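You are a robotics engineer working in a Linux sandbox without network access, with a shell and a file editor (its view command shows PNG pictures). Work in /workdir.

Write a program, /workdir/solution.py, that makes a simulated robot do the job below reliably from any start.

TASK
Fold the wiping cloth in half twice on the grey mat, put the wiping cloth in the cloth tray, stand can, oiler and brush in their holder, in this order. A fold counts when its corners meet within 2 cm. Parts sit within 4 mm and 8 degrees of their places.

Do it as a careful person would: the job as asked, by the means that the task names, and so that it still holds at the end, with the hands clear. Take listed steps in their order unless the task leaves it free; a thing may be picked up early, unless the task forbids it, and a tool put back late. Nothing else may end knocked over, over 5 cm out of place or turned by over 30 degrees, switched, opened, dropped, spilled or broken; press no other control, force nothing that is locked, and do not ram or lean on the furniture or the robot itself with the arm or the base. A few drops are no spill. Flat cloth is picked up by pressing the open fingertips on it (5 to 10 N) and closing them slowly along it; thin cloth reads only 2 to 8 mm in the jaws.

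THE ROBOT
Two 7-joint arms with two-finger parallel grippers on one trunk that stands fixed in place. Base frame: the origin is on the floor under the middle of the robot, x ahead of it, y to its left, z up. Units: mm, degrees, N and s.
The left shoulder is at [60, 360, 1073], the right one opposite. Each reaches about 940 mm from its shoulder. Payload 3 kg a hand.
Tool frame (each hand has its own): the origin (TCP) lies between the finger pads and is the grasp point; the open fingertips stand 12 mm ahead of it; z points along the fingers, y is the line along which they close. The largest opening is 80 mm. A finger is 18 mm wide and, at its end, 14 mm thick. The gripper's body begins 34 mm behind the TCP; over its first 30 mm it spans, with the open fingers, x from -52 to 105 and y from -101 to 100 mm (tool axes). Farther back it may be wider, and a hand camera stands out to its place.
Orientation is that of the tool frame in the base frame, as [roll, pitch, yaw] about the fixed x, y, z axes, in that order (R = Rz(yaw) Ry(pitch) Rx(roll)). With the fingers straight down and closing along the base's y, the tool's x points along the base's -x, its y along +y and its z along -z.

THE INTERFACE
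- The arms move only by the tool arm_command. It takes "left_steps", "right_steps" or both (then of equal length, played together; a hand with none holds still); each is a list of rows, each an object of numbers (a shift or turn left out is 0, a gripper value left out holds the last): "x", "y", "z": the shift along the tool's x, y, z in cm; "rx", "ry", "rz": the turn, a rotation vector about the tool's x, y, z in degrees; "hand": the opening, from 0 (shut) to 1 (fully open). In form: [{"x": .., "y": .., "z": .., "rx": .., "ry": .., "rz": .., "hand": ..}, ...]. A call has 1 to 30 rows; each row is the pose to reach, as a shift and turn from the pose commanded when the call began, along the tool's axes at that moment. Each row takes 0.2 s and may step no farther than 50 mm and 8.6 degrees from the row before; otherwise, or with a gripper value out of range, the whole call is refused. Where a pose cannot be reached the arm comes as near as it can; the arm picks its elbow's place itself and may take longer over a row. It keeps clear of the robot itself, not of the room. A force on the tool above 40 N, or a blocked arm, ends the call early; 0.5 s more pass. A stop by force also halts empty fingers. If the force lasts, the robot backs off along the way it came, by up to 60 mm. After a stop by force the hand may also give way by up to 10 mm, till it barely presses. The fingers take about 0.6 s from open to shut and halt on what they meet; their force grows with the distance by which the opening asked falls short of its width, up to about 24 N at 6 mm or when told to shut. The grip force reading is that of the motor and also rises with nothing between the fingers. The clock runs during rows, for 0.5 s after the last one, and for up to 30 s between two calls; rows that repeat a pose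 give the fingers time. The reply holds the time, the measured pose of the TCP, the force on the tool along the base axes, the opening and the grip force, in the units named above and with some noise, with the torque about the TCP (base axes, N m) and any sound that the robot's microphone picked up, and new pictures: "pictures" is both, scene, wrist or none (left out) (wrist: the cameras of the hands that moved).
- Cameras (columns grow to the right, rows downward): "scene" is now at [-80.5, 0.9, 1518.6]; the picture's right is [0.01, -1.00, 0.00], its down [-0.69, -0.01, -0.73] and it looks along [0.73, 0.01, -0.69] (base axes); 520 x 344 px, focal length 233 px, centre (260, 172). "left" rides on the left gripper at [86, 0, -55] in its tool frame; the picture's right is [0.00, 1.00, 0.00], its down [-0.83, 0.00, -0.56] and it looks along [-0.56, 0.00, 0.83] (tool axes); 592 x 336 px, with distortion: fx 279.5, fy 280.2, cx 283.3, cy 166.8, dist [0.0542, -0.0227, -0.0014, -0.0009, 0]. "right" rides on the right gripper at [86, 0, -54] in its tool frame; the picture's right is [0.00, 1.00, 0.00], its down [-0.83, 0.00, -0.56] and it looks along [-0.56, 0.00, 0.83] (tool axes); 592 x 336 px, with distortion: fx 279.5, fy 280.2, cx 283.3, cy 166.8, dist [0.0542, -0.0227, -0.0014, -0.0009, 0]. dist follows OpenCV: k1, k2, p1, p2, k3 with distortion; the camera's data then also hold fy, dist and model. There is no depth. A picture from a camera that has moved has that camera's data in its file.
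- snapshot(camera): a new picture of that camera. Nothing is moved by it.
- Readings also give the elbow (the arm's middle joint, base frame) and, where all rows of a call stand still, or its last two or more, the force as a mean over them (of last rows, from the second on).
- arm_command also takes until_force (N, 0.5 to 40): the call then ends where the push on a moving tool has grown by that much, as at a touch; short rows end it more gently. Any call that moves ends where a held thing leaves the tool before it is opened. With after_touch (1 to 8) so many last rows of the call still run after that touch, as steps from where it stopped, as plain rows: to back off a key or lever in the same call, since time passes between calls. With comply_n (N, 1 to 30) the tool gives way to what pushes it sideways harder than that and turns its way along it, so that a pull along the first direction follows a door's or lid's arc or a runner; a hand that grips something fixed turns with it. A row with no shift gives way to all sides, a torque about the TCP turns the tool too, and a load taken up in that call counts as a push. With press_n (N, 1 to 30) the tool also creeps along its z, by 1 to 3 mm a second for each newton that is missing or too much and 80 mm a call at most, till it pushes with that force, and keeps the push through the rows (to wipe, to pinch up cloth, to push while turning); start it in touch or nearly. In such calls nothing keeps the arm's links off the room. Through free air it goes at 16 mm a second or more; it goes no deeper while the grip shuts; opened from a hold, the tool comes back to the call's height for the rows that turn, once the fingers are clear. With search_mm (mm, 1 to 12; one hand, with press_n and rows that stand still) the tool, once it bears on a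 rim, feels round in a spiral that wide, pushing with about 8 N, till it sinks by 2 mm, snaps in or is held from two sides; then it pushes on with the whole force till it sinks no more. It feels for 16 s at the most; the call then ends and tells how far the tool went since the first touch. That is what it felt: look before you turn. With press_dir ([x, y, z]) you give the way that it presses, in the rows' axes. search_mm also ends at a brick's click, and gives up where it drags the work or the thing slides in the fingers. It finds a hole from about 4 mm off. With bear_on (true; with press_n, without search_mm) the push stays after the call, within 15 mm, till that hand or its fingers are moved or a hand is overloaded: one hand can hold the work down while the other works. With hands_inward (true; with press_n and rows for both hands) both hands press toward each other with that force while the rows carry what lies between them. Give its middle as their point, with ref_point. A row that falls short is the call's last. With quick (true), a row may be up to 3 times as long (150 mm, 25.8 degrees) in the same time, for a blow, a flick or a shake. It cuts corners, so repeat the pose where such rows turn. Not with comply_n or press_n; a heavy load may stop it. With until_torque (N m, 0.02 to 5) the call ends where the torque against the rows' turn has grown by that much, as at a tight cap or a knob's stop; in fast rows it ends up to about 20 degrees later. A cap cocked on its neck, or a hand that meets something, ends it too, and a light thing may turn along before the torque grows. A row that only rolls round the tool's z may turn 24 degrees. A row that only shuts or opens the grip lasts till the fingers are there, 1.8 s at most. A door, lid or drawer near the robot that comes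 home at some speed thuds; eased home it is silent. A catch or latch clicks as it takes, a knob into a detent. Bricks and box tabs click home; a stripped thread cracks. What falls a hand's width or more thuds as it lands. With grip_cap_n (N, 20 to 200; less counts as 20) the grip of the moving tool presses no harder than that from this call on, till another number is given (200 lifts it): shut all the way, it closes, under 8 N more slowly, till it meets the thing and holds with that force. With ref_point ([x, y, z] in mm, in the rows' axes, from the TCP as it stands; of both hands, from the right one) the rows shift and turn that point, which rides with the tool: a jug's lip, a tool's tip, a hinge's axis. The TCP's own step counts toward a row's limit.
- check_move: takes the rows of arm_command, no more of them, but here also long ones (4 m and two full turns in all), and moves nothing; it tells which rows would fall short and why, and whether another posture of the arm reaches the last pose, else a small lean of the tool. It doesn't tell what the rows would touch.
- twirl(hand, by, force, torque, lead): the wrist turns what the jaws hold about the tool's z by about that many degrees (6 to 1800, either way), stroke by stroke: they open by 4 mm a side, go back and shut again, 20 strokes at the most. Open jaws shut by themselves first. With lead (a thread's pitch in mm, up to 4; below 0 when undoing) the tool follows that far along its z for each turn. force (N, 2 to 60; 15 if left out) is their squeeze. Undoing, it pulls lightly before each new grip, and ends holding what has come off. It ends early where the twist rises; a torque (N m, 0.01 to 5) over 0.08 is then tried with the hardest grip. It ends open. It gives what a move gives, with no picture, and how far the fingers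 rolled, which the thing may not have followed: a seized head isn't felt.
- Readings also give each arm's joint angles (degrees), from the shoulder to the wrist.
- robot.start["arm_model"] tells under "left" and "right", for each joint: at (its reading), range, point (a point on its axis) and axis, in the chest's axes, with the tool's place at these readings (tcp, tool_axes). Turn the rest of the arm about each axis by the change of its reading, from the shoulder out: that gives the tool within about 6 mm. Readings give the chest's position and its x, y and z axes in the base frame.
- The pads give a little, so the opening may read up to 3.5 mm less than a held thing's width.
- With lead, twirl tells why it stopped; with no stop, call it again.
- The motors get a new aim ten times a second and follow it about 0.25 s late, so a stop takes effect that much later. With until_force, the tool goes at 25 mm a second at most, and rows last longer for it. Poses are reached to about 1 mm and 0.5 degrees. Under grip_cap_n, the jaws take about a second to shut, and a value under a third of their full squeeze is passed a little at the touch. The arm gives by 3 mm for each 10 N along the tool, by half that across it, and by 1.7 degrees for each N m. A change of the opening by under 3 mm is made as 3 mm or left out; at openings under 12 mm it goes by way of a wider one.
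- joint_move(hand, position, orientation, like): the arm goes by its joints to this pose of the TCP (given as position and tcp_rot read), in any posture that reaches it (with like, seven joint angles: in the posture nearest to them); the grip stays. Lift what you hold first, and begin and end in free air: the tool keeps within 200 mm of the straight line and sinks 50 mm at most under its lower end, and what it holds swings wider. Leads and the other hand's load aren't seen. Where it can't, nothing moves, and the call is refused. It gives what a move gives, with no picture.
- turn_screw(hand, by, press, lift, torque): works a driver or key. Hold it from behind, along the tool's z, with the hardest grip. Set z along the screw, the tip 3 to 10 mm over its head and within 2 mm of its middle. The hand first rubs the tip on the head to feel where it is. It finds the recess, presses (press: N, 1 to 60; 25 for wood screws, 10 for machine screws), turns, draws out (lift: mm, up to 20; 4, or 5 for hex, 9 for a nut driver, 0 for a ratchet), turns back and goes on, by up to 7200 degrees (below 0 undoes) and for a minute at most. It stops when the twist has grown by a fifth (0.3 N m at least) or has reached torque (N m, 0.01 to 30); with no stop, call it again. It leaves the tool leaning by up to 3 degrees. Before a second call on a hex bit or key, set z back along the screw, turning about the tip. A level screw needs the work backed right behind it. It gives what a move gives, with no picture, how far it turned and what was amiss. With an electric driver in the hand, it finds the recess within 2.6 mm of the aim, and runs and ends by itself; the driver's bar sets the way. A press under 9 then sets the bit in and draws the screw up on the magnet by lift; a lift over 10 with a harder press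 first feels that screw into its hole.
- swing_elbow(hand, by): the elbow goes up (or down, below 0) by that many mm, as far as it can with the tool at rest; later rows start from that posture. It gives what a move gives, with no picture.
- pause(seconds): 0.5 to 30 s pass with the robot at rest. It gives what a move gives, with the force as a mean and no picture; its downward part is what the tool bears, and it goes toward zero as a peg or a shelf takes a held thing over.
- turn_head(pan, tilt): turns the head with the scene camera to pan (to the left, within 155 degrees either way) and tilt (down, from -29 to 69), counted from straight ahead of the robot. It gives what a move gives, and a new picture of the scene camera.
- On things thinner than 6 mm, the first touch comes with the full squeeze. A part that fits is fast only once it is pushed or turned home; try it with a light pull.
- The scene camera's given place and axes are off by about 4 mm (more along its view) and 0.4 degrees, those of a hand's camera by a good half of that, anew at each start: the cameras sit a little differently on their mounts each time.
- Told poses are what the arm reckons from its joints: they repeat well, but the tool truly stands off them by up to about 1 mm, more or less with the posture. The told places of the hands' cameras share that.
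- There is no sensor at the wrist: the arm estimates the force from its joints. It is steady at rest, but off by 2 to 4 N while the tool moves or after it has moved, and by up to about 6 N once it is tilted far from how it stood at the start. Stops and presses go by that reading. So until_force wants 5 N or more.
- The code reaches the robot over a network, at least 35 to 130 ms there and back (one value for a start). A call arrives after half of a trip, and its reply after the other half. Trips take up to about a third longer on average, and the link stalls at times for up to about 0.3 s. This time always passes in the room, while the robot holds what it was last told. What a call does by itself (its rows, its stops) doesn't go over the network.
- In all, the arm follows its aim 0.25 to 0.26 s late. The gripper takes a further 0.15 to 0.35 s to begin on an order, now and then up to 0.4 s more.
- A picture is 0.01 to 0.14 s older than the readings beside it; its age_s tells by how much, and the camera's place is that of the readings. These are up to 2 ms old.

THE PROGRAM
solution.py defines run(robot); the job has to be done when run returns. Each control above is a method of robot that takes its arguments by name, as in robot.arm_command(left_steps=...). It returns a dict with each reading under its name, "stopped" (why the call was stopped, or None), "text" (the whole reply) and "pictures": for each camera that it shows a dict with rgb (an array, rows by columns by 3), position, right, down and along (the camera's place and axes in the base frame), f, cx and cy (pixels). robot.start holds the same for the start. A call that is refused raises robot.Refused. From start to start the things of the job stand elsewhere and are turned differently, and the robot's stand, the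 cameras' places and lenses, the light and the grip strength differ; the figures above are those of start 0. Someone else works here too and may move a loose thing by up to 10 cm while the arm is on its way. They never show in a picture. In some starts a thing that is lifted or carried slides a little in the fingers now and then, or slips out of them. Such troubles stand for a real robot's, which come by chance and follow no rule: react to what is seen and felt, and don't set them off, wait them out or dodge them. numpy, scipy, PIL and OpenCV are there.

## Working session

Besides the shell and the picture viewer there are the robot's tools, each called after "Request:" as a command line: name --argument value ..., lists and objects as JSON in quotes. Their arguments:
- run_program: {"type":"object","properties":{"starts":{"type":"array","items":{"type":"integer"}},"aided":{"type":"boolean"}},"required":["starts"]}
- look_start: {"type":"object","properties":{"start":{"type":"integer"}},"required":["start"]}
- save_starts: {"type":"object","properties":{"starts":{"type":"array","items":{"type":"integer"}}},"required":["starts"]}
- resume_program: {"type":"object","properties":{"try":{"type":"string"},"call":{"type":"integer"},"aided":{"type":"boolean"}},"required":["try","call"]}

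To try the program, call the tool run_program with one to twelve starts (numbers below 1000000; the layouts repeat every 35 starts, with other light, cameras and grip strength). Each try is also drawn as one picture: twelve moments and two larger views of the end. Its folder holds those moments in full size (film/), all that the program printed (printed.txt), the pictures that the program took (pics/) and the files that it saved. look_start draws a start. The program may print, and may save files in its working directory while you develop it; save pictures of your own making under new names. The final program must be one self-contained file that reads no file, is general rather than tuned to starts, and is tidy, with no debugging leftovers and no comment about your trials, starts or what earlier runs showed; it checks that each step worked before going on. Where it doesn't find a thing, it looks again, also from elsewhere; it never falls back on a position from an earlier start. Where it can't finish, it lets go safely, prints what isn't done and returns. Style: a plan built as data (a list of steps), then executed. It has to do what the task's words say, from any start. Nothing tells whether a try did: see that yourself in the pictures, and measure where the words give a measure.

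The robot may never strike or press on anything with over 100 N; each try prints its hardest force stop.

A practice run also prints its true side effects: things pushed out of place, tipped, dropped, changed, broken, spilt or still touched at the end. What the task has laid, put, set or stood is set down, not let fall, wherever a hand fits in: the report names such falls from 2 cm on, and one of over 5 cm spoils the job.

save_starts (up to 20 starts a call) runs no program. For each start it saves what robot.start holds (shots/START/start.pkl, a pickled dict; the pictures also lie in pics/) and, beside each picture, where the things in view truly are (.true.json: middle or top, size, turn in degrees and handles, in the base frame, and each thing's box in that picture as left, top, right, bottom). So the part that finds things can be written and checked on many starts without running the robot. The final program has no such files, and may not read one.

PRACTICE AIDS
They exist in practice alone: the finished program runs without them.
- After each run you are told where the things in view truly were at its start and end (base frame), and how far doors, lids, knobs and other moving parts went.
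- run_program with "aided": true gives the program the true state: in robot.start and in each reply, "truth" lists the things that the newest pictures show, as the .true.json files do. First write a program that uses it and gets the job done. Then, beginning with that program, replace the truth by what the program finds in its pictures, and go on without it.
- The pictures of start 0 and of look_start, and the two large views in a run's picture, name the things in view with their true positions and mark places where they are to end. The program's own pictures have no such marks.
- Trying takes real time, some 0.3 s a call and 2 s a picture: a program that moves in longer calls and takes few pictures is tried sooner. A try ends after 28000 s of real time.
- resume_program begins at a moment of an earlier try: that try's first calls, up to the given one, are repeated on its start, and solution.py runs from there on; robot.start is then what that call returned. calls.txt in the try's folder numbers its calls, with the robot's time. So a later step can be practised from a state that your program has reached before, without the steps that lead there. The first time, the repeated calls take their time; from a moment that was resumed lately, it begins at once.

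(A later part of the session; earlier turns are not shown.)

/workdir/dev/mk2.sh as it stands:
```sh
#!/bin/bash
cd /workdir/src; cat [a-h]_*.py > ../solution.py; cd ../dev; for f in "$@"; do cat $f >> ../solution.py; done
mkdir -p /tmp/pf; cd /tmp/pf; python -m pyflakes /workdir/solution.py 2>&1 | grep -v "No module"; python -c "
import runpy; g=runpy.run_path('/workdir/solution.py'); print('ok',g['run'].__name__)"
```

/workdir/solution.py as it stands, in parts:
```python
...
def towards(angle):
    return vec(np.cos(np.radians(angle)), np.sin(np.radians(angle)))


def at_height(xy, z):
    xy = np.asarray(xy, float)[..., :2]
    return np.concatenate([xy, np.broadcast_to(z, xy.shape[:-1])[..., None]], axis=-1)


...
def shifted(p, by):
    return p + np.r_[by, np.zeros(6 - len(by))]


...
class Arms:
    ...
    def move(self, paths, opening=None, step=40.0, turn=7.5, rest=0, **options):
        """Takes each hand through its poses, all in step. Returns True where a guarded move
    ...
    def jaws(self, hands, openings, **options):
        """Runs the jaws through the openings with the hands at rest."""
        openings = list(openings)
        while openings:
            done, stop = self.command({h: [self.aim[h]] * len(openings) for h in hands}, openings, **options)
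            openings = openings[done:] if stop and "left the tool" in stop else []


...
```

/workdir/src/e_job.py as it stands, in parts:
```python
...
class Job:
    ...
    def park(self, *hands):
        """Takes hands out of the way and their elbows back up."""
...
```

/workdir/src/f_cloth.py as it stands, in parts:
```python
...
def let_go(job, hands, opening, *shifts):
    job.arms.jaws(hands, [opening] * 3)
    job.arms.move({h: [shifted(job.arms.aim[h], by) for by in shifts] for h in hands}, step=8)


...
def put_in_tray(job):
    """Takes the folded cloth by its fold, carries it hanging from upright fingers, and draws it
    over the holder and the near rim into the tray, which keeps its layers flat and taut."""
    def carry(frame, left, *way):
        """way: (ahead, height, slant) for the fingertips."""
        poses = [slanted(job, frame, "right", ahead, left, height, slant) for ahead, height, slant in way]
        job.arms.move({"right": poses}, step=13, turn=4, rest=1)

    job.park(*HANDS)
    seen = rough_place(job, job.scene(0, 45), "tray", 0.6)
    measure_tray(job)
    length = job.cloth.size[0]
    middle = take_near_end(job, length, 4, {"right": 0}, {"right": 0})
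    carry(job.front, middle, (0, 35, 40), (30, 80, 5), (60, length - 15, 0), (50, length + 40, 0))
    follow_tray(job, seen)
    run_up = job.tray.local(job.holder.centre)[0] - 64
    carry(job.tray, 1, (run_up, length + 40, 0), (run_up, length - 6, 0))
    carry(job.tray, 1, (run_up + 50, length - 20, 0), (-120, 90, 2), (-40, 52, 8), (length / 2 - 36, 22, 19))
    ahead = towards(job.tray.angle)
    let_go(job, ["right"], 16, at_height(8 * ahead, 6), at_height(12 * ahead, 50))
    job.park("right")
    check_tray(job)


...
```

```bash
cd /workdir; python - <<'E'
p='src/f_cloth.py'
s=open(p).read()
old='''    ahead = towards(job.tray.angle)
    let_go(job, ["right"], 16, at_height(8 * ahead, 6), at_height(12 * ahead, 50))
    job.park("right")
'''
new='''    arms, ahead = job.arms, towards(job.tray.angle)
    arms.jaws(["right"], [16] * 3)
    laid = arms.aim["right"]
    arms.move({"right": shifted(laid, at_height(10 * ahead, 6))}, 30, step=4, rest=2)  # the fold springs open
    arms.move({"right": shifted(laid, at_height(16 * ahead, 56))}, step=8)
    job.park("right")
'''
assert old in s
open(p,'w').write(s.replace(old,new))
E
cd dev; ./mk2.sh; awk 'length>120{print FILENAME": "FNR}' ../solution.py; wc -l ../solution.py; cat ../src/e_job.py
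```

```text
ok run
1485 ../solution.py

# ---------------------------------------------------------------- what is known of the bench

BENCH_HEIGHT = 740.0  # the usual height of a bench; the fingertips feel the true one
MAT_SIZE = (404.0, 430.0)
TRAY_SIZE, TRAY_HEIGHT = (220.0, 220.0), 30.0
HOLDER_SIZE, HOLDER_HEIGHT, HOLE_DEPTH = (60.0, 160.0), 36.0, 30.0
TAB_SIZE = (25.0, 30.0)  # of the screw tab at each end of the holder
CLEAR = 165.0  # a TCP this far over the bench passes over everything on it
HIGH = 230.0   # from this far up an arm may swing by its joints
ELBOW_UP = (0, -2, 0, 127, 0, 55, 0)  # joint angles
CAMERA = vec(86, 0, -55)  # a hand's camera in its tool frame ...
SIGHT = vec(-0.415, 0, 0.91)  # ... and the middle of what it sees past the fingers
MOUNT_SPREAD = (1.0, 1.0, 2.0, 0.1, 0.1, 0.1)


@dataclass
class Patch:
    """A level rectangle."""
    centre: np.ndarray
    angle: float
    size: tuple

    def spot(self, x, y):
        return self.centre + x * towards(self.angle) + y * towards(self.angle + 90)

    def local(self, points):
        return (points[..., :2] - self.centre) @ np.transpose([towards(self.angle), towards(self.angle + 90)])

    def margin(self, points):
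        """How far inside the points are; below zero outside."""
        return (vec(*self.size) / 2 - abs(self.local(points))).min(-1)

    def rim(self, top):
        corners = [self.spot(*vec(*self.size) * signs / 2) for signs in ((1, 1), (1, -1), (-1, -1), (-1, 1))]
        return at_height(np.linspace(corners, np.roll(corners, 1, axis=0), 40).reshape(-1, 2), top)

    def block(self, top):
        return np.vstack([Patch(self.centre, self.angle, (width, self.size[1])).rim(top)
                          for width in (self.size[0], self.size[0] / 3)])


class Job:
    """The robot and what it has found so far."""

    def __init__(self, robot):
        self.robot = robot
        self.arms = Arms(robot)
        self.mounts = {h: np.zeros(6) for h in HANDS}
        self.z = BENCH_HEIGHT
        self.mat = self.tray = self.holder = self.cloth = None
        self.front = None  # its centre is where the mat's right side would meet the bench's front edge
        self.holes = {}   # tool: middle of its hole
        self.places = {}  # tool: (foot, axis)
        self.homes = {}   # tool: where it first stood on the bench

    def scene(self, pan, tilt):
        return View(self.robot.turn_head(pan=pan, tilt=tilt)["pictures"]["scene"])

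    def picture(self, hand):
        return View(self.robot.snapshot(camera=hand)["pictures"][hand], self.mounts[hand])

    def travel(self, goals, opening=None, rest=0):
        """Takes hands up, across and down to their goals."""
        paths = {}
        for hand, goal in goals.items():
            here = self.arms.aim[hand]
            paths[hand] = [raised(p, max(0, self.z + CLEAR - p[2])) for p in (here, goal)] + [goal]
        self.arms.move(paths, opening, rest=rest)

    def park(self, *hands):
        """Takes hands out of the way and their elbows back up."""
        arms = self.arms
        for hand in hands:
            goal = pose(arms.shoulder[hand][:2] + (390, 70 * SIDE[hand]), self.z + 310)
            if norm(goal - arms.aim[hand]) > 5:
                if arms.aim[hand][2] < self.z + HIGH - 5:
                    self.travel({hand: goal})
                arms.swing(hand, goal, ELBOW_UP)

    def set_down(self, hands):
        """Lowers hands until what they hold is borne, and opens them."""
        arms = self.arms
        arms.lift(hands, self.z + 18 - min(arms.aim[h][2] for h in hands), step=3, until_force=5)
        arms.jaws(hands, [max(map(arms.opening, hands)) + 18] * 4)

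    def look(self, hand, target, yaw, lean, distance):
        """A picture of a point from that distance, or from as near to that pose as the arm reaches."""
        for turn, pull in itertools.product(range(0, 91, 15), range(0, 400, 10)):
            goal = pose((0, 0), 0, yaw - SIDE[hand] * turn, lean)
            goal[:3] = target - tool_axes(goal) @ (CAMERA + distance * SIGHT)
            goal[2] = max(goal[2], self.z + CLEAR)
            goal = shifted(goal, pull * unit(self.arms.shoulder[hand][:2] - goal[:2]))
            if self.arms.reaches(hand, goal):
                with suppress(OutOfReach):
                    self.travel({hand: goal}, rest=2)
                return self.picture(hand)
        raise Failed("no pose to look from")


# ---------------------------------------------------------------- steps: the survey

LOOKS = {"mat": ("light", MAT_SIZE, 0, 6), "tray": ("light", TRAY_SIZE, TRAY_HEIGHT, 5),
         "holder": ("wood", HOLDER_SIZE, HOLDER_HEIGHT - 6, 5)}  # colour, size, height of the outline, search step


def rough_place(job, view, name, least_contrast):
    """Where a view from the head shows mat, tray or holder, or None."""
    colour, size, height, step = LOOKS[name]
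    angles = np.arange(-42, 43, 6)
    centre, k, contrast = search_outline(view, view.mask(colour), [rectangle(0, size, a) for a in angles],
                                         job.z + height, (750, 0), 360, step)
    return Patch(centre, angles[k], size) if contrast > least_contrast else None


def survey_bench(job):
    job.park(*HANDS)
    missing = list(LOOKS)
    for pan, tilt in ((0, 45), (-20, 50), (20, 50)):
        view = job.scene(pan, tilt)
        for name in missing:
            setattr(job, name, rough_place(job, view, name, 0.3))
        missing = [name for name in missing if getattr(job, name) is None]
        if not missing:
            return
    raise Failed("cannot see the " + " or the ".join(missing))


def fit_mat(job, views, height_spread):
    """Fits the mat's edges, and with them its height and the left camera's mount. False where they do not fit."""
    mat = job.mat
    values, share = fit_outline(views, lambda v, _: {"light": rectangle(v[:3], v[4:6], v[3])},
                                np.r_[mat.centre, job.z, mat.angle, mat.size, np.zeros(6)],
                                np.r_[30, 30, height_spread, 30, 30, 30, MOUNT_SPREAD],
                                (36, 20, 8, 4, 2), with_mount=True)
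    if share > 0.6:
        job.mat, job.z = Patch(values[:2], values[3], tuple(values[4:6])), values[2]
        job.mounts["left"][:] = values[-6:]
    return share > 0.6


def feel_height(job):
    """Touches the mat's near border with the left fingertips."""
    job.travel({"left": pose(job.mat.spot(12 - job.mat.size[0] / 2, 0), job.z + TIP + 12, job.mat.angle)}, 20, rest=1)
    met = job.arms.touch("left", raised(job.arms.aim["left"], -24), 0.8)
    if met is None:
        raise Failed("the fingertips do not feel the mat")
    job.z = met[2] - TIP


def measure_mat(job):
    """Measures the mat from several sides, and its height by touch."""
    mat = job.mat
    sights = ((-40, 0, 0, -10, 450), (-130, -130, 50, 10, 330), (-130, -130, 0, 20, 330),
              (-150, -100, -165, -20, 350), (-60, -80, -90, 0, 380))  # point on the mat, yaw, lean, distance
    for turn in (0, 20, 35):
        views = [job.look("left", at_height(mat.spot(x, y), job.z), mat.angle + yaw + turn, lean, distance)
                 for x, y, yaw, lean, distance in sights]
        if fit_mat(job, views, 30):
            feel_height(job)
            if fit_mat(job, views, 0.1):
                return
    raise Failed("cannot make out the mat's edges")


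def measure_holder(job):
    """Measures the holes from several sides, and with them the right camera's mount."""
    def holes(v):
        return {t: at_height(v[:2] + t.seat * towards(v[3] + 90), v[2]) for t in TOOLS}

    def rims(v, _):
        return {"shade": np.hstack([flat_circle(middle, t.hole) for t, middle in holes(v).items()])}

    top = job.z + HOLDER_HEIGHT
    job.park("left")
    for turn in (0, -20, -35):
        first = job.look("right", at_height(job.holder.centre, top), turn, -5, 300)
        widest, narrowest = (search_outline(first, -np.log(first.rgb[..., 0] + 10), [flat_circle(0, t.hole)], top,
                                            job.holder.centre, 100, 1)[0] for t in (CAN, BRUSH))
        middle = at_height(widest - CAN.seat * unit(widest - narrowest + 1e-6), top)
        views = [job.look("right", middle, yaw + turn, lean, distance)
                 for yaw, lean, distance in ((-60, 10, 250), (0, 20, 220), (90, 20, 220), (170, -20, 230))]
        values, share = fit_outline([first, *views], rims, np.r_[middle, heading(widest - narrowest) - 90, np.zeros(6)],
                                    np.r_[30, 30, 0.5, 30, MOUNT_SPREAD], (7, 4, 2), with_mount=True)
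        if share > 0.7:
            job.holder, job.holes = Patch(values[:2], values[3], HOLDER_SIZE), holes(values)
            job.mounts["right"][:] = values[-6:]
            return
    raise Failed("cannot make out the holder's holes")


def measure_tray(job):
    """Finds the tray's rim and fits those of its sides that stand out against the bare bench."""
    rim = job.z + TRAY_HEIGHT
    for yaw in (0, 50, -50):
        view = job.look("right", at_height(job.tray.centre, rim), yaw, -10, 420)
        angles = np.arange(-44, 45, 2)
        centre, k, contrast = search_outline(view, view.mask("light"), [rectangle(0, TRAY_SIZE, a) for a in angles],
                                             rim, job.tray.centre, 130, 3)
        if contrast > 0.3:
            clear = job.mat.margin(rectangle(at_height(centre, rim), TRAY_SIZE, angles[k])[0]) < -35
            values, _ = fit_outline(
                [view], lambda v, _: {"light": rectangle(at_height(v, rim), TRAY_SIZE, v[2])[:, clear]},
                np.r_[centre, angles[k]], vec(30, 30, 10), (26, 8, 3))
            job.tray = Patch(values[:2], values[2], TRAY_SIZE)
            return
    raise Failed("cannot make out the tray")


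def feel_front_edge(job):
    """Touches the bench's front edge with the left fingertips."""
    arms, mat = job.arms, job.mat

    def before_mat(gap, height):
        return pose(mat.spot(-mat.size[0] / 2 - gap, 0), job.z + height, mat.angle)

    job.park("right")
    for gap in (40, 70, 100):
        job.travel({"left": before_mat(gap, 25)}, 0)
        if not arms.move({"left": before_mat(gap, 0)}, step=5, until_force=5):
            met = arms.touch("left", before_mat(0, 0), 1)
            if met is None:
                break
            job.front = Patch(mat.spot(mat.local(met)[0] + FINGER_WIDTH / 2, -mat.size[1] / 2), mat.angle, (0, 0))
            arms.move({"left": before_mat(gap, 0)})
            return
    raise Failed("the fingertips do not meet the edge")
```

```bash
cd /workdir; cat src/c_vision.py src/d_tools.py; cat dev/summ.py dev/slides.py
```

```text
# ---------------------------------------------------------------- pictures

# How strongly a pixel shows a colour; each is linear across an edge.
COLOURS = {
    "light": lambda r, g, b: (r + g + b) / 3,
    "blue": lambda r, g, b: b - r,
    "red": lambda r, g, b: r - 1.25 * np.maximum(g, b),
    "green": lambda r, g, b: g - np.maximum(r, b),
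    "yellow": lambda r, g, b: np.minimum(r, g) - 1.35 * b,
    "wood": lambda r, g, b: 3 * np.minimum(r - g, g - b),
    "shade": lambda r, g, b: 255 - r,
}
FINGER_ROW = 238  # a hand's camera shows its own fingers below this row


class View:
    """A picture and the camera that took it. mount corrects the camera's told place and axes."""

    def __init__(self, picture, mount=None):
        self.rgb = picture["rgb"].astype(np.float32)[:None if mount is None else FINGER_ROW]
        self.mount = np.zeros(6) if mount is None else mount
        self.told_place = vec(*picture["position"])
        self.told_axes = Rotation.from_matrix(np.transpose([picture[k] for k in ("right", "down", "along")]))
        self.focal = vec(picture["f"], picture.get("fy", picture["f"]))
        self.middle = vec(picture["cx"], picture["cy"])
        self.dist = picture.get("dist", [0.0] * 5)

    def frame(self, mount=None):
        mount = self.mount if mount is None else mount
        axes = self.told_axes * Rotation.from_rotvec(mount[3:], degrees=True)
        return self.told_place + self.told_axes.apply(mount[:3]), axes.as_matrix()

    def project(self, points, mount=None):
        place, axes = self.frame(mount)
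        local = (points - place) @ axes
        x, y = np.moveaxis(local[..., :2] / np.maximum(local[..., 2:], 1.0), -1, 0)
        k1, k2, p1, p2, k3 = self.dist
        r2 = np.minimum(x * x + y * y, 2.0)
        scale = 1 + r2 * (k1 + r2 * (k2 + r2 * k3))
        bent = np.stack([x * scale + 2 * p1 * x * y + p2 * (r2 + 2 * x * x),
                         y * scale + 2 * p2 * x * y + p1 * (r2 + 2 * y * y)], axis=-1)
        return bent * self.focal + self.middle

    def strength(self, colour):
        return COLOURS[colour](*np.moveaxis(self.rgb, -1, 0))

    def mask(self, colour):
        """From 0 to 1: how surely each pixel has the colour, whatever the light."""
        brightest = self.rgb.max(-1)
        if colour == "black":
            return np.clip((55 - brightest) / 20, 0, 1)
        if colour == "light":
            parting = cv2.threshold(self.rgb[..., 2].astype(np.uint8), 0, 255, cv2.THRESH_OTSU)[0]
            return np.clip((self.rgb[..., 2] - max(parting, 100)) / 50 + 0.5, 0, 1)
        return np.clip((self.strength(colour) / (brightest + 10) - 0.2) / 0.25, 0, 1)

    def sample(self, image, points, mount=None):
        """The image's values where the points show; NaN for points out of view."""
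        pixels = self.project(points, mount)
        return map_coordinates(image, np.moveaxis(pixels[..., ::-1], -1, 0), order=1, cval=np.nan)


# An outline is an array of three rows: points, the way along it, and the way out of the shape.

def line(start, end, outward, count):
    points = np.linspace(start, end, count)
    return np.stack(np.broadcast_arrays(points, unit(end - start), outward))


def arc(centre, radius, a, b, angles, outward=None):
    cos, sin = np.cos(angles)[:, None], np.sin(angles)[:, None]
    radial = a * cos + b * sin
    return np.stack(np.broadcast_arrays(centre + radius * radial, b * cos - a * sin,
                                        radial if outward is None else outward))


def flat_circle(centre, radius):
    return arc(centre, radius, vec(1, 0, 0), vec(0, 1, 0), np.linspace(0, 2 * np.pi, 40, endpoint=False))


def rectangle(centre, size, angle):
    sides = []
    for k in range(4):
        out, along = at_height(towards(angle + 90 * k), 0), at_height(towards(angle + 90 * k + 90), 0)
        middle, half = centre + out * size[k % 2] / 2, 0.44 * size[1 - k % 2]
        sides.append(line(middle - half * along, middle + half * along, out, 24))
    return np.hstack(sides)


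def find_edges(view, image, outline, reach, mount):
    """Looks across the outline, up to reach, for where the image falls most steeply. Returns which
    points are in view, which have an edge, and for those the plane through it in the camera's axes."""
    points, along, outward = outline
    place, axes = view.frame(mount)
    across = unit(np.cross(along, points - place))
    across *= np.where((across * outward).sum(-1) < 0, -1, 1)[:, None]
    pixel = norm(points - place)[:, None] / view.focal[0]
    offsets = np.maximum(reach, 3 * pixel) * np.linspace(-1, 1, 49)
    values = view.sample(image, points[:, None] + offsets[..., None] * across[:, None], mount)
    in_view = np.isfinite(values).all(1)
    fall = -gaussian_filter1d(np.nan_to_num(values), 3.0, order=1, mode="nearest") * pixel / np.diff(offsets[:, :2])
    steepest = fall.argmax(1)
    found = in_view & (steepest > 3) & (steepest < 45) & (fall.max(1) > 2.5)
    weights = np.maximum(fall - 0.6 * fall.max(1, keepdims=True), 0) * (abs(np.arange(49) - steepest[:, None]) < 9)
    offset = (weights * offsets).sum(1) / (weights.sum(1) + 1e-9)
    planes = unit(np.cross(along, points + offset[:, None] * across - place)) @ axes
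    return in_view, found, (planes / pixel)[found]


def fit_outline(views, shapes, guess, spread, reaches=(8, 4, 2), with_mount=False):
    """Adjusts the values of a model until its outlines lie on the edges in the views.
    shapes(values, camera place) gives {colour: outline}; spread is how far each guess may be off.
    With with_mount the last six values correct the camera's mount.
    Returns the values and the share of the outline that lies on an edge."""
    values = guess = np.array(guess, float)

    def misses(v, matches):
        result = []
        for view, edges in zip(views, matches):
            place, axes = view.frame(v[-6:] if with_mount else None)
            for colour, outline in shapes(v, place).items():
                _, found, planes = edges[colour]
                result.append((((outline[0][found] - place) @ axes) * planes).sum(-1))
        return np.concatenate(result)

    def cost(v, matches, tolerance):
        miss = misses(v, matches) / tolerance
        return np.r_[np.sign(miss) * np.sqrt(np.log1p(miss * miss)) * tolerance, 2 * (v - guess) / spread]

    for reach in reaches:
        mount = values[-6:] if with_mount else None
        matches = [{colour: find_edges(view, view.strength(colour), outline, reach, mount)
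                    for colour, outline in shapes(values, view.frame(mount)[0]).items()} for view in views]
        values = least_squares(cost, values, args=(matches, reach / 3), x_scale=spread, max_nfev=15).x
    in_view = sum(edges[0].sum() for match in matches for edges in match.values())
    return values, (abs(misses(values, matches)) < 1.2).sum() / max(in_view, 20)


def floor_grid(centre, half, step):
    ticks = np.arange(-half, half + step / 2, step)
    return np.asarray(centre)[:2] + np.stack(np.meshgrid(ticks, ticks, indexing="ij"), axis=-1)


def search_outline(view, image, outlines, z, centre, half, step):
    """Slides flat outlines over a level plane round centre to where the image is highest just inside
    and lowest just outside. Returns the place, the index of the best outline and its contrast."""
    size = int(max(abs(o[0]).max() for o in outlines) / step) + 4
    grid = floor_grid(centre, (half // step + size) * step, step)
    plan = view.sample(image, at_height(grid, z))
    count = len(plan) - 2 * size

    def under(points):
        return np.stack([plan[i:i + count, j:j + count] for i, j in np.rint(points[:, :2] / step).astype(int) + size])

    scores = []
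    for points, _, outward in outlines:
        contrast = np.nan_to_num(under(points - 2 * step * outward) - under(points + 2 * step * outward))
        scores.append(np.sort(contrast, axis=0)[:3 * len(points) // 4].mean(0))
    k, i, j = np.unravel_index(np.argmax(scores), np.shape(scores))
    return grid[i + size, j + size], k, scores[k][i, j]


# ---------------------------------------------------------------- the three tools

@dataclass(frozen=True)
class Tool:
    """A round tool that stands on its foot. Its place is a pair: the foot's middle and the axis."""
    name: str
    profile: tuple  # (height, radius) from the foot up
    bands: tuple    # (from, to, colour); the first band has the colour that marks the tool
    grip: float     # height at which the fingers take it
    hole: float     # radius of its hole in the holder ...
    seat: float     # ... and how far that lies from the holder's middle

    @property
    def length(self):
        return self.profile[-1][0]

    @property
    def colour(self):
        return self.bands[0][2]

    def radius(self, height):
        return np.interp(height, *zip(*self.profile))

    def sunk(self, depth):
        """The tool with just those colours that show over a hole so deep."""
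        return replace(self, bands=tuple((max(low, depth), high, c) for low, high, c in self.bands if high > depth))

    def surface(self, foot, axis=UP):
        heights = np.linspace(0, self.length, 14)[:, None, None]
        a = unit(np.cross(axis, vec(1, 0, 0) if abs(axis[0]) < 0.7 else vec(0, 1, 0)))
        rim = arc(0, 1, a, np.cross(axis, a), np.linspace(0, 2 * np.pi, 12, endpoint=False))[0]
        return (foot + heights * axis + self.radius(heights) * rim).reshape(-1, 3)

    def outline(self, foot, axis, camera):
        """The borders of its marking colour as seen from a camera."""
        side = unit(np.cross(axis, camera - foot))
        near = np.cross(side, axis)
        distance, level = (camera - foot) @ near, (camera - foot) @ axis
        parts = []
        for low, high, colour in self.bands:
            if colour != self.colour:
                continue
            radius = self.radius((low + high) / 2)
            graze = min(radius / distance, 0.9)
            for sign in (-1, 1):
                out = graze * near + sign * np.sqrt(1 - graze ** 2) * side
                parts.append(line(foot + (low + 3) * axis + radius * out, foot + (high - 3) * axis + radius * out,
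                                  out, int(high - low) // 3))
            for height, sign in ((low, -1), (high, 1)):
                face_shows = not 4 < height < self.length - 4 and sign * (level - height) > 0
                if sign < 0 or high == self.bands[0][1] or high > self.length - 4:
                    parts.append(arc(foot + height * axis, radius, -near if face_shows else near, side,
                                     np.linspace(-1, 1, 13), sign * axis))
        return np.hstack(parts)

    def likeness(self, views, feet, axes):
        """For many places at once: how well the colours in the views fit the tool standing there."""
        total = 0
        for view in views:
            side = unit(np.cross(axes, view.frame()[0] - feet))[:, None]
            near = np.cross(side, axes[:, None])
            marked = view.mask(self.colour)
            for low, high, colour in self.bands:
                heights = np.linspace(low + 3, high - 3, max(2, int(high - low) // 15))[:, None]
                middle, radius = feet[:, None] + heights * axes[:, None], self.radius(heights)
                mask = marked if colour == self.colour else (view.mask(colour) - marked) / 2
                for sign in (-1, 1):
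                    score = np.nan_to_num(view.sample(mask, middle + radius * (0.8 * near + sign * 0.6 * side)))
                    score -= np.nan_to_num(view.sample(marked, middle + sign * (radius + 4) * side)) / 2
                    total = total + score.sum(1) / (2 * len(views))
        return total / sum(max(2, int(high - low) // 15) * (1 if colour == self.colour else 0.5)
                           for low, high, colour in self.bands)


CAN = Tool("can", ((0, 20), (89, 20), (96, 17.3), (125, 17.3)),
           ((3, 89, "red"), (89, 96, "light"), (96, 123, "red")), 110, 21, 51.5)
OILER = Tool("oiler", ((0, 14), (60, 14), (70, 8), (82, 8), (85, 2.5), (104, 1)),
             ((29.5, 59.5, "green"), (0, 29, "light"), (60, 69, "light"), (70, 82, "green")), 83, 15, -8.5)
BRUSH = Tool("brush", ((0, 9.7), (70, 9.7), (71, 8.5), (88, 8.5), (110, 11), (118, 10)),
             ((0.5, 69.6, "yellow"), (88, 118, "black")), 89, 11, -58.1)
TOOLS = (CAN, OILER, BRUSH)


def fit_tool(tool, views, foot, axis, spread, reaches=(8, 4, 2)):
    """Refines a tool's place. spread: how far its grip point may be off along x, y, z, and its tilt."""
    def place(v):
        turned = Rotation.from_rotvec(v[3:], degrees=True).apply(axis)
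        return v[:3] - tool.grip * turned, turned

    values, share = fit_outline(views, lambda v, camera: {tool.colour: tool.outline(*place(v), camera)},
                                np.r_[foot + tool.grip * axis, 0, 0, 0], vec(*spread, spread[3], spread[3]), reaches)
    return (*place(values), share)


def search_tool(tool, views, region):
    """Looks for a tool in any posture whose marking colour shows at some of the region's points.
    Returns what fit_tool does, or None."""
    votes = sum(np.nan_to_num(v.sample(v.mask(tool.colour), region)) > 0.5 for v in views)
    if votes.max() < 2:
        return None
    spots = region[votes >= max(2, np.percentile(votes[votes >= 2], 70))]
    spots = spots[np.linspace(0, len(spots) - 1, 250).astype(int)]
    random, found = np.random.default_rng(0), []
    for rises in ((90,), (0,), (-20, 20, 40, 65)):  # standing, lying, leaning
        postures = np.array([np.r_[towards(angle) * towards(rise)[0], towards(rise)[1]]
                             for rise in rises for angle in range(0, 360, 12)])
        axes = np.tile(postures, (len(spots), 1))
        feet = np.repeat(spots, len(postures), axis=0) - np.mean(tool.bands[0][:2]) * axes
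        for spread in (9, 6, 3):
            best = np.tile(tool.likeness(views, feet, axes).argsort()[-40:], 20)
            feet = feet[best] + random.normal(0, spread, (len(best), 3))
            axes = unit(axes[best] + random.normal(0, spread / 200, (len(best), 3)))
        best = tool.likeness(views, feet, axes).argmax()
        foot, axis, share = fit_tool(tool, views, feet[best], axes[best], (20, 20, 20, 20), (10, 7, 4, 2))
        likeness = tool.likeness(views, foot[None], axis[None])[0]
        if share > 0.5 and likeness > 0.27:
            found.append((share + likeness, (foot, axis, share)))
    return max(found, key=lambda fit: fit[0])[1] if found else None


# The hand as boxes in its tool frame: (x from, to, half width in y, z from, to).
HAND_BOXES = ((-21, 21, 102, -100, -34), (-53, 0, 18, -82, -46), (20, 70, 10, -95, -55),
              (66, 106, 18, -75, -36), (-60, 60, 60, -230, -95))


def finger_boxes(opening):
    return (-9, 9, opening / 2 + 14, -8, TIP), (-11, 11, opening / 2 + 26, -34, -8)


def room(p, opening, points):
    """The least distance from the points to the hand at a pose; with no opening, to its body alone."""
    local = (points - p[:3]) @ tool_axes(p)
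    least = np.inf
    for x0, x1, half, z0, z1 in HAND_BOXES + (finger_boxes(opening) if opening else ()):
        outside = np.maximum(vec(x0, -half, z0) - local, local - vec(x1, half, z1))
        least = min(least, norm(np.maximum(outside, 0)).min())
    return least


def lowest(p, boxes):
    corners = [c for x0, x1, half, z0, z1 in boxes for c in itertools.product((x0, x1), (-half, half), (z0, z1))]
    return p[2] + (np.array(corners) @ tool_axes(p)[2]).min()

import sys,glob,re
for d in sorted(glob.glob(f'/workdir/runs/{sys.argv[1]}_start*'),key=lambda d:int(d.split('start')[1])):
    p=open(d+'/printed.txt').read().strip().replace('\n',' | ')
    try: t=open(d+'/log.txt').read()
    except OSError: t=''
    print(d.split('/')[-1],p[:300],'| slips',len(re.findall(r'stand_\w+>\S* t=.*left the tool',t)),'standup',len(set(re.findall(r'stand_up>close_on.* t=(\S+)',t))),'routes',[round(float(re.findall(r'[-\d.]+',l)[2])-740) for l in re.findall(r'ROUTE (.*)',t)])
    ins=re.split(r'STEP stand the ',t)[1:]
    if ins: print('      probes',[len(re.findall(r'insert>check>check>picture',s)) for s in ins],'press',[len(re.findall(r'insert>jaws',s)) for s in ins],'hold err',[re.sub(r'\s+',' ',m[-1]) for s in ins for m in [re.findall(r'HOLD.*err \[([^\]]*)\]',s)] if m])
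import sys,glob,re,numpy as np
for d in sorted(sum((glob.glob(f'/workdir/runs/{a}*') for a in sys.argv[1:]),[])):
    t=open(d+'/log.txt').read(); out=[]
    for name,body in re.findall(r'STEP ([^\n]*)\n(.*?)(?=STEP|\Z)',t,re.S):
        n=len(re.findall(r'\] (?:\S*>)?slide_cloth t=',body))
        if n:
            m=re.search(r'slide_cloth t=.*?CLOTH \[([^\]]*)\] \[([^\]]*)\] (\S+)',body,re.S)
            c=np.array(m.group(1).split(),float).reshape(4,2).mean(0)
            out.append(f"{name[:4]} n={n} ({c[0]:.0f},{c[1]:.0f},{m.group(3)})")
    print(d.split('/')[-1],*out,open(d+'/printed.txt').read().strip().split('\n')[-1].split('[')[0],sep=' | ')
```

Request:
run_program --starts '[124,125,126,127,128,129,130,131,132,133,134,135]'

```text
start 124: the program ran to its end; ended at 523 s after 233 calls; force stops 0; side effects: none; picture: runs/066_start124/film.png
truly, at the start (base frame, mm): wiping cloth middle [765.0, 195.0, 742.0], its own corners [[604.0, 327.0, 741.0], [633.0, 33.0, 741.0], [926.0, 79.0, 741.0], [899.0, 343.0, 741.0]], 95% lying open; grey mat top [760.0, 200.0, 740.0], turned -90.0 degrees; cloth tray top [818.0, -135.0, 744.0], turned -90.0 degrees; cleaner can middle [649.0, -291.0, 802.0], turned -95.0 degrees; oiler middle [727.0, -347.0, 792.0], turned -114.0 degrees; dusting brush middle [835.0, -316.0, 799.0], turned -82.0 degrees
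truly, at the end (base frame, mm): wiping cloth middle [818.0, -134.0, 748.0], its own corners [[748.0, -202.0, 747.0], [743.0, -204.0, 748.0], [743.0, -202.0, 750.0], [752.0, -202.0, 745.0]], 26% lying open; grey mat top [760.0, 200.0, 740.0], turned -90.0 degrees; cloth tray top [818.0, -135.0, 744.0], turned -90.0 degrees; cleaner can middle [641.0, -84.0, 808.0], turned -94.0 degrees; oiler middle [641.0, -144.0, 798.0], turned -84.0 degrees; dusting brush middle [642.0, -193.0, 805.0], turned -68.0 degrees
The cloth is folded and in its tray; can, oiler and brush stand in the holder.

start 125: the program ran to its end; ended at 508 s after 232 calls; force stops 0; side effects: none; picture: runs/066_start125/film.png
truly, at the start (base frame, mm): wiping cloth middle [765.0, 195.0, 742.0], its own corners [[604.0, 327.0, 741.0], [633.0, 33.0, 741.0], [926.0, 79.0, 741.0], [899.0, 343.0, 741.0]], 95% lying open; grey mat top [760.0, 200.0, 740.0], turned -90.0 degrees; cloth tray top [818.0, -135.0, 744.0], turned -90.0 degrees; cleaner can middle [659.0, -352.0, 802.0], turned -115.0 degrees; oiler middle [675.0, -275.0, 792.0], turned -113.0 degrees; dusting brush middle [819.0, -292.0, 799.0], turned -78.0 degrees; cloth tray middle [818.0, -135.0, 755.0], turned -90.0 degrees
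truly, at the end (base frame, mm): wiping cloth middle [816.0, -135.0, 748.0], its own corners [[747.0, -202.0, 747.0], [740.0, -205.0, 749.0], [740.0, -203.0, 750.0], [750.0, -201.0, 745.0]], 26% lying open; grey mat top [760.0, 200.0, 740.0], turned -90.0 degrees; cloth tray top [818.0, -135.0, 744.0], turned -90.0 degrees; cleaner can middle [641.0, -84.0, 808.0], turned -115.0 degrees; oiler middle [642.0, -144.0, 798.0], turned -82.0 degrees; dusting brush middle [642.0, -193.0, 805.0], turned -58.0 degrees
The cloth is folded and in its tray; can, oiler and brush stand in the holder.

start 126: the program ran to its end; ended at 521 s after 232 calls; force stops 0; side effects: none; picture: runs/066_start126/film.png
truly, at the start (base frame, mm): wiping cloth middle [765.0, 195.0, 742.0], its own corners [[604.0, 327.0, 741.0], [633.0, 33.0, 741.0], [926.0, 79.0, 741.0], [899.0, 343.0, 741.0]], 95% lying open; grey mat top [760.0, 200.0, 740.0], turned -90.0 degrees; cloth tray top [818.0, -135.0, 744.0], turned -90.0 degrees; cleaner can middle [630.0, -337.0, 802.0], turned -79.0 degrees; oiler middle [710.0, -331.0, 792.0], turned -75.0 degrees; dusting brush middle [793.0, -309.0, 799.0], turned -72.0 degrees
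truly, at the end (base frame, mm): wiping cloth middle [815.0, -136.0, 748.0], its own corners [[738.0, -200.0, 747.0], [738.0, -203.0, 749.0], [739.0, -201.0, 750.0], [746.0, -200.0, 745.0]], 27% lying open; grey mat top [760.0, 200.0, 740.0], turned -90.0 degrees; cloth tray top [818.0, -135.0, 744.0], turned -90.0 degrees; cleaner can middle [641.0, -82.0, 808.0], turned -80.0 degrees; oiler middle [642.0, -144.0, 798.0], turned -9.0 degrees; dusting brush middle [642.0, -192.0, 805.0], turned -57.0 degrees
The cloth is folded and in its tray; can, oiler and brush stand in the holder.

start 127: the program ran to its end; ended at 471 s after 211 calls; force stops 0; side effects: none; picture: runs/066_start127/film.png
truly, at the start (base frame, mm): wiping cloth middle [765.0, 195.0, 742.0], its own corners [[604.0, 327.0, 741.0], [633.0, 33.0, 741.0], [926.0, 79.0, 741.0], [899.0, 343.0, 741.0]], 95% lying open; grey mat top [760.0, 200.0, 740.0], turned -90.0 degrees; cloth tray top [818.0, -135.0, 744.0], turned -90.0 degrees; cleaner can middle [661.0, -312.0, 802.0], turned -125.0 degrees; oiler middle [728.0, -278.0, 792.0], turned -84.0 degrees; dusting brush middle [771.0, -357.0, 799.0], turned -107.0 degrees
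truly, at the end (base frame, mm): wiping cloth middle [816.0, -137.0, 748.0], its own corners [[744.0, -202.0, 747.0], [738.0, -205.0, 749.0], [739.0, -202.0, 750.0], [748.0, -203.0, 745.0]], 26% lying open; grey mat top [760.0, 200.0, 740.0], turned -90.0 degrees; cloth tray top [818.0, -135.0, 744.0], turned -90.0 degrees; cleaner can middle [641.0, -84.0, 808.0], turned -125.0 degrees; oiler middle [641.0, -144.0, 798.0], turned -24.0 degrees; dusting brush middle [642.0, -194.0, 805.0], turned -92.0 degrees
The cloth is folded and in its tray; can, oiler and brush stand in the holder.

start 128: the program ran to its end; ended at 477 s after 211 calls; force stops 0; side effects: none; picture: runs/066_start128/film.png
truly, at the start (base frame, mm): wiping cloth middle [765.0, 195.0, 742.0], its own corners [[604.0, 327.0, 741.0], [633.0, 33.0, 741.0], [926.0, 79.0, 741.0], [899.0, 343.0, 741.0]], 95% lying open; grey mat top [760.0, 200.0, 740.0], turned -90.0 degrees; cloth tray top [818.0, -135.0, 744.0], turned -90.0 degrees; cleaner can middle [617.0, -292.0, 802.0], turned -64.0 degrees; oiler middle [699.0, -356.0, 792.0], turned -116.0 degrees; dusting brush middle [789.0, -347.0, 799.0], turned -74.0 degrees
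truly, at the end (base frame, mm): wiping cloth middle [819.0, -134.0, 748.0], its own corners [[744.0, -199.0, 747.0], [743.0, -204.0, 749.0], [744.0, -201.0, 750.0], [751.0, -198.0, 745.0]], 25% lying open; grey mat top [760.0, 200.0, 740.0], turned -90.0 degrees; cloth tray top [818.0, -135.0, 744.0], turned -90.0 degrees; cleaner can middle [642.0, -84.0, 808.0], turned -64.0 degrees; oiler middle [643.0, -144.0, 798.0], turned -86.0 degrees; dusting brush middle [642.0, -194.0, 805.0], turned -59.0 degrees
The cloth is folded and in its tray; can, oiler and brush stand in the holder.

start 129: the program ran to its end; ended at 472 s after 211 calls; force stops 0; side effects: none; picture: runs/066_start129/film.png
truly, at the start (base frame, mm): wiping cloth middle [765.0, 195.0, 742.0], its own corners [[604.0, 327.0, 741.0], [633.0, 33.0, 741.0], [926.0, 79.0, 741.0], [899.0, 343.0, 741.0]], 95% lying open; grey mat top [760.0, 200.0, 740.0], turned -90.0 degrees; cloth tray top [818.0, -135.0, 744.0], turned -90.0 degrees; cleaner can middle [633.0, -312.0, 802.0], turned -88.0 degrees; oiler middle [716.0, -347.0, 792.0], turned -115.0 degrees; dusting brush middle [787.0, -355.0, 799.0], turned -123.0 degrees; cloth tray middle [818.0, -135.0, 755.0], turned -90.0 degrees
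truly, at the end (base frame, mm): wiping cloth middle [818.0, -134.0, 748.0], its own corners [[746.0, -200.0, 747.0], [741.0, -204.0, 748.0], [742.0, -201.0, 750.0], [749.0, -200.0, 745.0]], 26% lying open; grey mat top [760.0, 200.0, 740.0], turned -90.0 degrees; cloth tray top [818.0, -135.0, 744.0], turned -90.0 degrees; cleaner can middle [643.0, -84.0, 808.0], turned -88.0 degrees; oiler middle [643.0, -144.0, 798.0], turned -85.0 degrees; dusting brush middle [642.0, -193.0, 805.0], turned -107.0 degrees
The cloth is folded and in its tray; can, oiler and brush stand in the holder.

start 130: the program ran to its end; ended at 479 s after 212 calls; force stops 0; side effects: none; picture: runs/066_start130/film.png
truly, at the start (base frame, mm): wiping cloth middle [765.0, 195.0, 742.0], its own corners [[604.0, 327.0, 741.0], [633.0, 33.0, 741.0], [926.0, 79.0, 741.0], [899.0, 343.0, 741.0]], 95% lying open; grey mat top [760.0, 200.0, 740.0], turned -90.0 degrees; cloth tray top [818.0, -135.0, 744.0], turned -90.0 degrees; cleaner can middle [649.0, -321.0, 802.0], turned -75.0 degrees; oiler middle [806.0, -349.0, 792.0], turned -91.0 degrees; dusting brush middle [709.0, -280.0, 799.0], turned -75.0 degrees
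truly, at the end (base frame, mm): wiping cloth middle [816.0, -134.0, 748.0], its own corners [[739.0, -197.0, 746.0], [738.0, -200.0, 749.0], [740.0, -198.0, 751.0], [746.0, -199.0, 745.0]], 26% lying open; grey mat top [760.0, 200.0, 740.0], turned -90.0 degrees; cloth tray top [818.0, -135.0, 744.0], turned -90.0 degrees; cleaner can middle [641.0, -83.0, 808.0], turned -75.0 degrees; oiler middle [643.0, -144.0, 798.0], turned -46.0 degrees; dusting brush middle [642.0, -194.0, 805.0], turned -60.0 degrees
The cloth is folded and in its tray; can, oiler and brush stand in the holder.

start 131: the program ran to its end; ended at 485 s after 211 calls; force stops 0; side effects: none; picture: runs/066_start131/film.png
truly, at the start (base frame, mm): wiping cloth middle [765.0, 195.0, 742.0], its own corners [[604.0, 327.0, 741.0], [633.0, 33.0, 741.0], [926.0, 79.0, 741.0], [899.0, 343.0, 741.0]], 95% lying open; grey mat top [760.0, 200.0, 740.0], turned -90.0 degrees; cloth tray top [818.0, -135.0, 744.0], turned -90.0 degrees; cleaner can middle [658.0, -334.0, 802.0], turned -63.0 degrees; oiler middle [721.0, -289.0, 792.0], turned -100.0 degrees; dusting brush middle [821.0, -274.0, 799.0], turned -78.0 degrees
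truly, at the end (base frame, mm): wiping cloth middle [819.0, -136.0, 748.0], its own corners [[750.0, -205.0, 747.0], [743.0, -207.0, 749.0], [744.0, -204.0, 750.0], [753.0, -204.0, 745.0]], 26% lying open; grey mat top [760.0, 200.0, 740.0], turned -90.0 degrees; cloth tray top [818.0, -135.0, 744.0], turned -90.0 degrees; cleaner can middle [641.0, -83.0, 808.0], turned -64.0 degrees; oiler middle [642.0, -144.0, 798.0], turned -70.0 degrees; dusting brush middle [642.0, -193.0, 805.0], turned -62.0 degrees
The cloth is folded and in its tray; can, oiler and brush stand in the holder.

start 132: the program ran to its end; ended at 470 s after 211 calls; force stops 0; side effects: none; picture: runs/066_start132/film.png
truly, at the start (base frame, mm): wiping cloth middle [765.0, 195.0, 742.0], its own corners [[604.0, 327.0, 741.0], [633.0, 33.0, 741.0], [926.0, 79.0, 741.0], [899.0, 343.0, 741.0]], 95% lying open; grey mat top [760.0, 200.0, 740.0], turned -90.0 degrees; cloth tray top [818.0, -135.0, 744.0], turned -90.0 degrees; cleaner can middle [652.0, -277.0, 802.0], turned -82.0 degrees; oiler middle [634.0, -351.0, 792.0], turned -61.0 degrees; dusting brush middle [723.0, -295.0, 799.0], turned -118.0 degrees
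truly, at the end (base frame, mm): wiping cloth middle [817.0, -133.0, 748.0], its own corners [[739.0, -197.0, 747.0], [738.0, -199.0, 749.0], [740.0, -198.0, 750.0], [747.0, -198.0, 745.0]], 26% lying open; grey mat top [760.0, 200.0, 740.0], turned -90.0 degrees; cloth tray top [818.0, -135.0, 744.0], turned -90.0 degrees; cleaner can middle [641.0, -84.0, 808.0], turned -82.0 degrees; oiler middle [641.0, -143.0, 798.0], turned -31.0 degrees; dusting brush middle [643.0, -193.0, 805.0], turned -103.0 degrees
The cloth is folded and in its tray; can, oiler and brush stand in the holder.

start 133: the program ran to its end; ended at 540 s after 231 calls; force stops 1, the hardest at 40 N; side effects: none; picture: runs/066_start133/film.png
truly, at the start (base frame, mm): wiping cloth middle [765.0, 195.0, 742.0], its own corners [[604.0, 327.0, 741.0], [633.0, 33.0, 741.0], [926.0, 79.0, 741.0], [899.0, 343.0, 741.0]], 95% lying open; grey mat top [760.0, 200.0, 740.0], turned -90.0 degrees; cloth tray top [818.0, -135.0, 744.0], turned -90.0 degrees; cleaner can middle [776.0, -356.0, 802.0], turned -97.0 degrees; oiler middle [676.0, -283.0, 792.0], turned -90.0 degrees; dusting brush middle [723.0, -322.0, 799.0], turned -71.0 degrees; cloth tray middle [818.0, -135.0, 755.0], turned -90.0 degrees
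truly, at the end (base frame, mm): wiping cloth middle [820.0, -137.0, 748.0], its own corners [[747.0, -205.0, 747.0], [747.0, -208.0, 748.0], [749.0, -207.0, 750.0], [752.0, -203.0, 745.0]], 26% lying open; grey mat top [760.0, 200.0, 740.0], turned -90.0 degrees; cloth tray top [818.0, -135.0, 744.0], turned -90.0 degrees; cleaner can middle [643.0, -83.0, 808.0], turned -89.0 degrees; oiler middle [641.0, -143.0, 798.0], turned -45.0 degrees; dusting brush middle [642.0, -192.0, 805.0], turned -56.0 degrees
The cloth is folded and in its tray; can, oiler and brush stand in the holder.

start 134: the program ran to its end; ended at 476 s after 211 calls; force stops 0; side effects: none; picture: runs/066_start134/film.png
truly, at the start (base frame, mm): wiping cloth middle [765.0, 195.0, 742.0], its own corners [[604.0, 327.0, 741.0], [633.0, 33.0, 741.0], [926.0, 79.0, 741.0], [899.0, 343.0, 741.0]], 95% lying open; grey mat top [760.0, 200.0, 740.0], turned -90.0 degrees; cloth tray top [818.0, -135.0, 744.0], turned -90.0 degrees; cleaner can middle [642.0, -325.0, 802.0], turned -125.0 degrees; oiler middle [708.0, -314.0, 792.0], turned -101.0 degrees; dusting brush middle [866.0, -308.0, 799.0], turned -97.0 degrees; cloth tray middle [818.0, -135.0, 755.0], turned -90.0 degrees
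truly, at the end (base frame, mm): wiping cloth middle [816.0, -134.0, 748.0], its own corners [[739.0, -196.0, 747.0], [737.0, -199.0, 749.0], [738.0, -197.0, 750.0], [745.0, -197.0, 745.0]], 26% lying open; grey mat top [760.0, 200.0, 740.0], turned -90.0 degrees; cloth tray top [818.0, -135.0, 744.0], turned -90.0 degrees; cleaner can middle [641.0, -84.0, 808.0], turned -126.0 degrees; oiler middle [641.0, -144.0, 798.0], turned -70.0 degrees; dusting brush middle [641.0, -192.0, 805.0], turned -82.0 degrees
The cloth is folded and in its tray; can, oiler and brush stand in the holder.

start 135: the program ran to its end; ended at 475 s after 212 calls; force stops 0; side effects: none; picture: runs/066_start135/film.png
truly, at the start (base frame, mm): wiping cloth middle [765.0, 195.0, 742.0], its own corners [[604.0, 327.0, 741.0], [633.0, 33.0, 741.0], [926.0, 79.0, 741.0], [899.0, 343.0, 741.0]], 95% lying open; grey mat top [760.0, 200.0, 740.0], turned -90.0 degrees; cloth tray top [818.0, -135.0, 744.0], turned -90.0 degrees; cleaner can middle [606.0, -334.0, 802.0], turned -94.0 degrees; oiler middle [723.0, -290.0, 792.0], turned -74.0 degrees; dusting brush middle [771.0, -314.0, 799.0], turned -108.0 degrees
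truly, at the end (base frame, mm): wiping cloth middle [818.0, -135.0, 748.0], its own corners [[747.0, -203.0, 747.0], [741.0, -204.0, 749.0], [743.0, -201.0, 750.0], [751.0, -202.0, 745.0]], 25% lying open; grey mat top [760.0, 200.0, 740.0], turned -90.0 degrees; cloth tray top [818.0, -135.0, 744.0], turned -90.0 degrees; cleaner can middle [641.0, -84.0, 808.0], turned -94.0 degrees; oiler middle [642.0, -144.0, 798.0], turned -30.0 degrees; dusting brush middle [642.0, -193.0, 805.0], turned -93.0 degrees
The cloth is folded and in its tray; can, oiler and brush stand in the holder.
```

```bash
cd /workdir; cp solution.py dev/clean_066.py; cp -r src dev/src_bak_066; ls runs/066_start133; cut -c1-200 runs/066_start133/calls.txt | sed -n '120,235p'
```

```text
calls.txt
film
film.png
pics
printed.txt
solution.py
120 294.1 s snapshot
121 297.8 s joint_move
122 299.1 s turn_head
123 302.8 s arm_command
124 302.9 s snapshot
125 306.3 s arm_command
126 306.4 s snapshot
127 309.6 s arm_command
128 309.8 s snapshot
129 324.7 s arm_command
130 324.8 s snapshot
131 327.0 s arm_command
132 328.2 s arm_command
133 328.4 s snapshot
134 329.4 s arm_command
135 331.8 s arm_command
136 336.2 s arm_command
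137 336.9 s arm_command
138 338.5 s arm_command
139 341.3 s arm_command
140 342.7 s joint_move
141 346.3 s arm_command
142 346.4 s snapshot
143 349.8 s arm_command
144 350.0 s snapshot
145 353.2 s arm_command
146 353.3 s snapshot
147 372.4 s arm_command
148 372.6 s snapshot
149 374.8 s arm_command
150 376.1 s arm_command
151 376.2 s snapshot
152 377.1 s arm_command
153 379.8 s arm_command
154 385.1 s arm_command
155 389.0 s arm_command
156 389.1 s snapshot
157 393.0 s arm_command
158 394.4 s arm_command
159 394.5 s snapshot
160 395.8 s arm_command
161 397.4 s arm_command
162 400.1 s arm_command
163 402.1 s arm_command
164 403.7 s arm_command
165 407.3 s arm_command
166 407.4 s snapshot
167 410.3 s arm_command
168 410.4 s snapshot
169 413.6 s joint_move
170 417.2 s arm_command
171 417.3 s snapshot
172 420.7 s arm_command
173 420.9 s snapshot
174 424.1 s arm_command
175 424.2 s snapshot
176 436.2 s arm_command
177 436.3 s snapshot
178 438.7 s arm_command
179 439.9 s arm_command
180 440.0 s snapshot
181 440.9 s arm_command
182 448.8 s arm_command
183 453.3 s arm_command
184 453.4 s snapshot
185 456.5 s arm_command
186 457.7 s arm_command
187 457.9 s snapshot
188 459.1 s arm_command
189 460.9 s arm_command
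190 463.5 s arm_command
191 465.3 s arm_command
192 467.1 s arm_command
193 469.6 s arm_command
194 469.7 s snapshot
195 472.5 s arm_command
196 472.6 s snapshot
197 476.5 s joint_move
198 480.1 s arm_command
199 480.2 s snapshot
200 483.6 s arm_command
201 483.7 s snapshot
202 487.0 s arm_command
203 487.1 s snapshot
204 494.9 s arm_command
205 495.0 s snapshot
206 497.7 s arm_command
207 499.0 s arm_command
208 499.1 s snapshot
209 500.1 s arm_command
210 502.7 s arm_command
211 507.7 s arm_command
212 508.0 s snapshot
213 510.2 s arm_command
214 511.4 s arm_command
215 511.5 s snapshot
216 512.8 s arm_command
217 514.4 s arm_command
218 517.0 s arm_command
219 519.0 s arm_command
220 520.8 s arm_command
221 523.0 s arm_command
222 523.1 s snapshot
223 525.9 s arm_command
224 526.0 s snapshot
225 529.2 s arm_command
226 529.3 s snapshot
227 532.8 s arm_command
228 532.9 s snapshot
229 535.7 s arm_command
230 536.0 s snapshot
231 540.3 s joint_move
```

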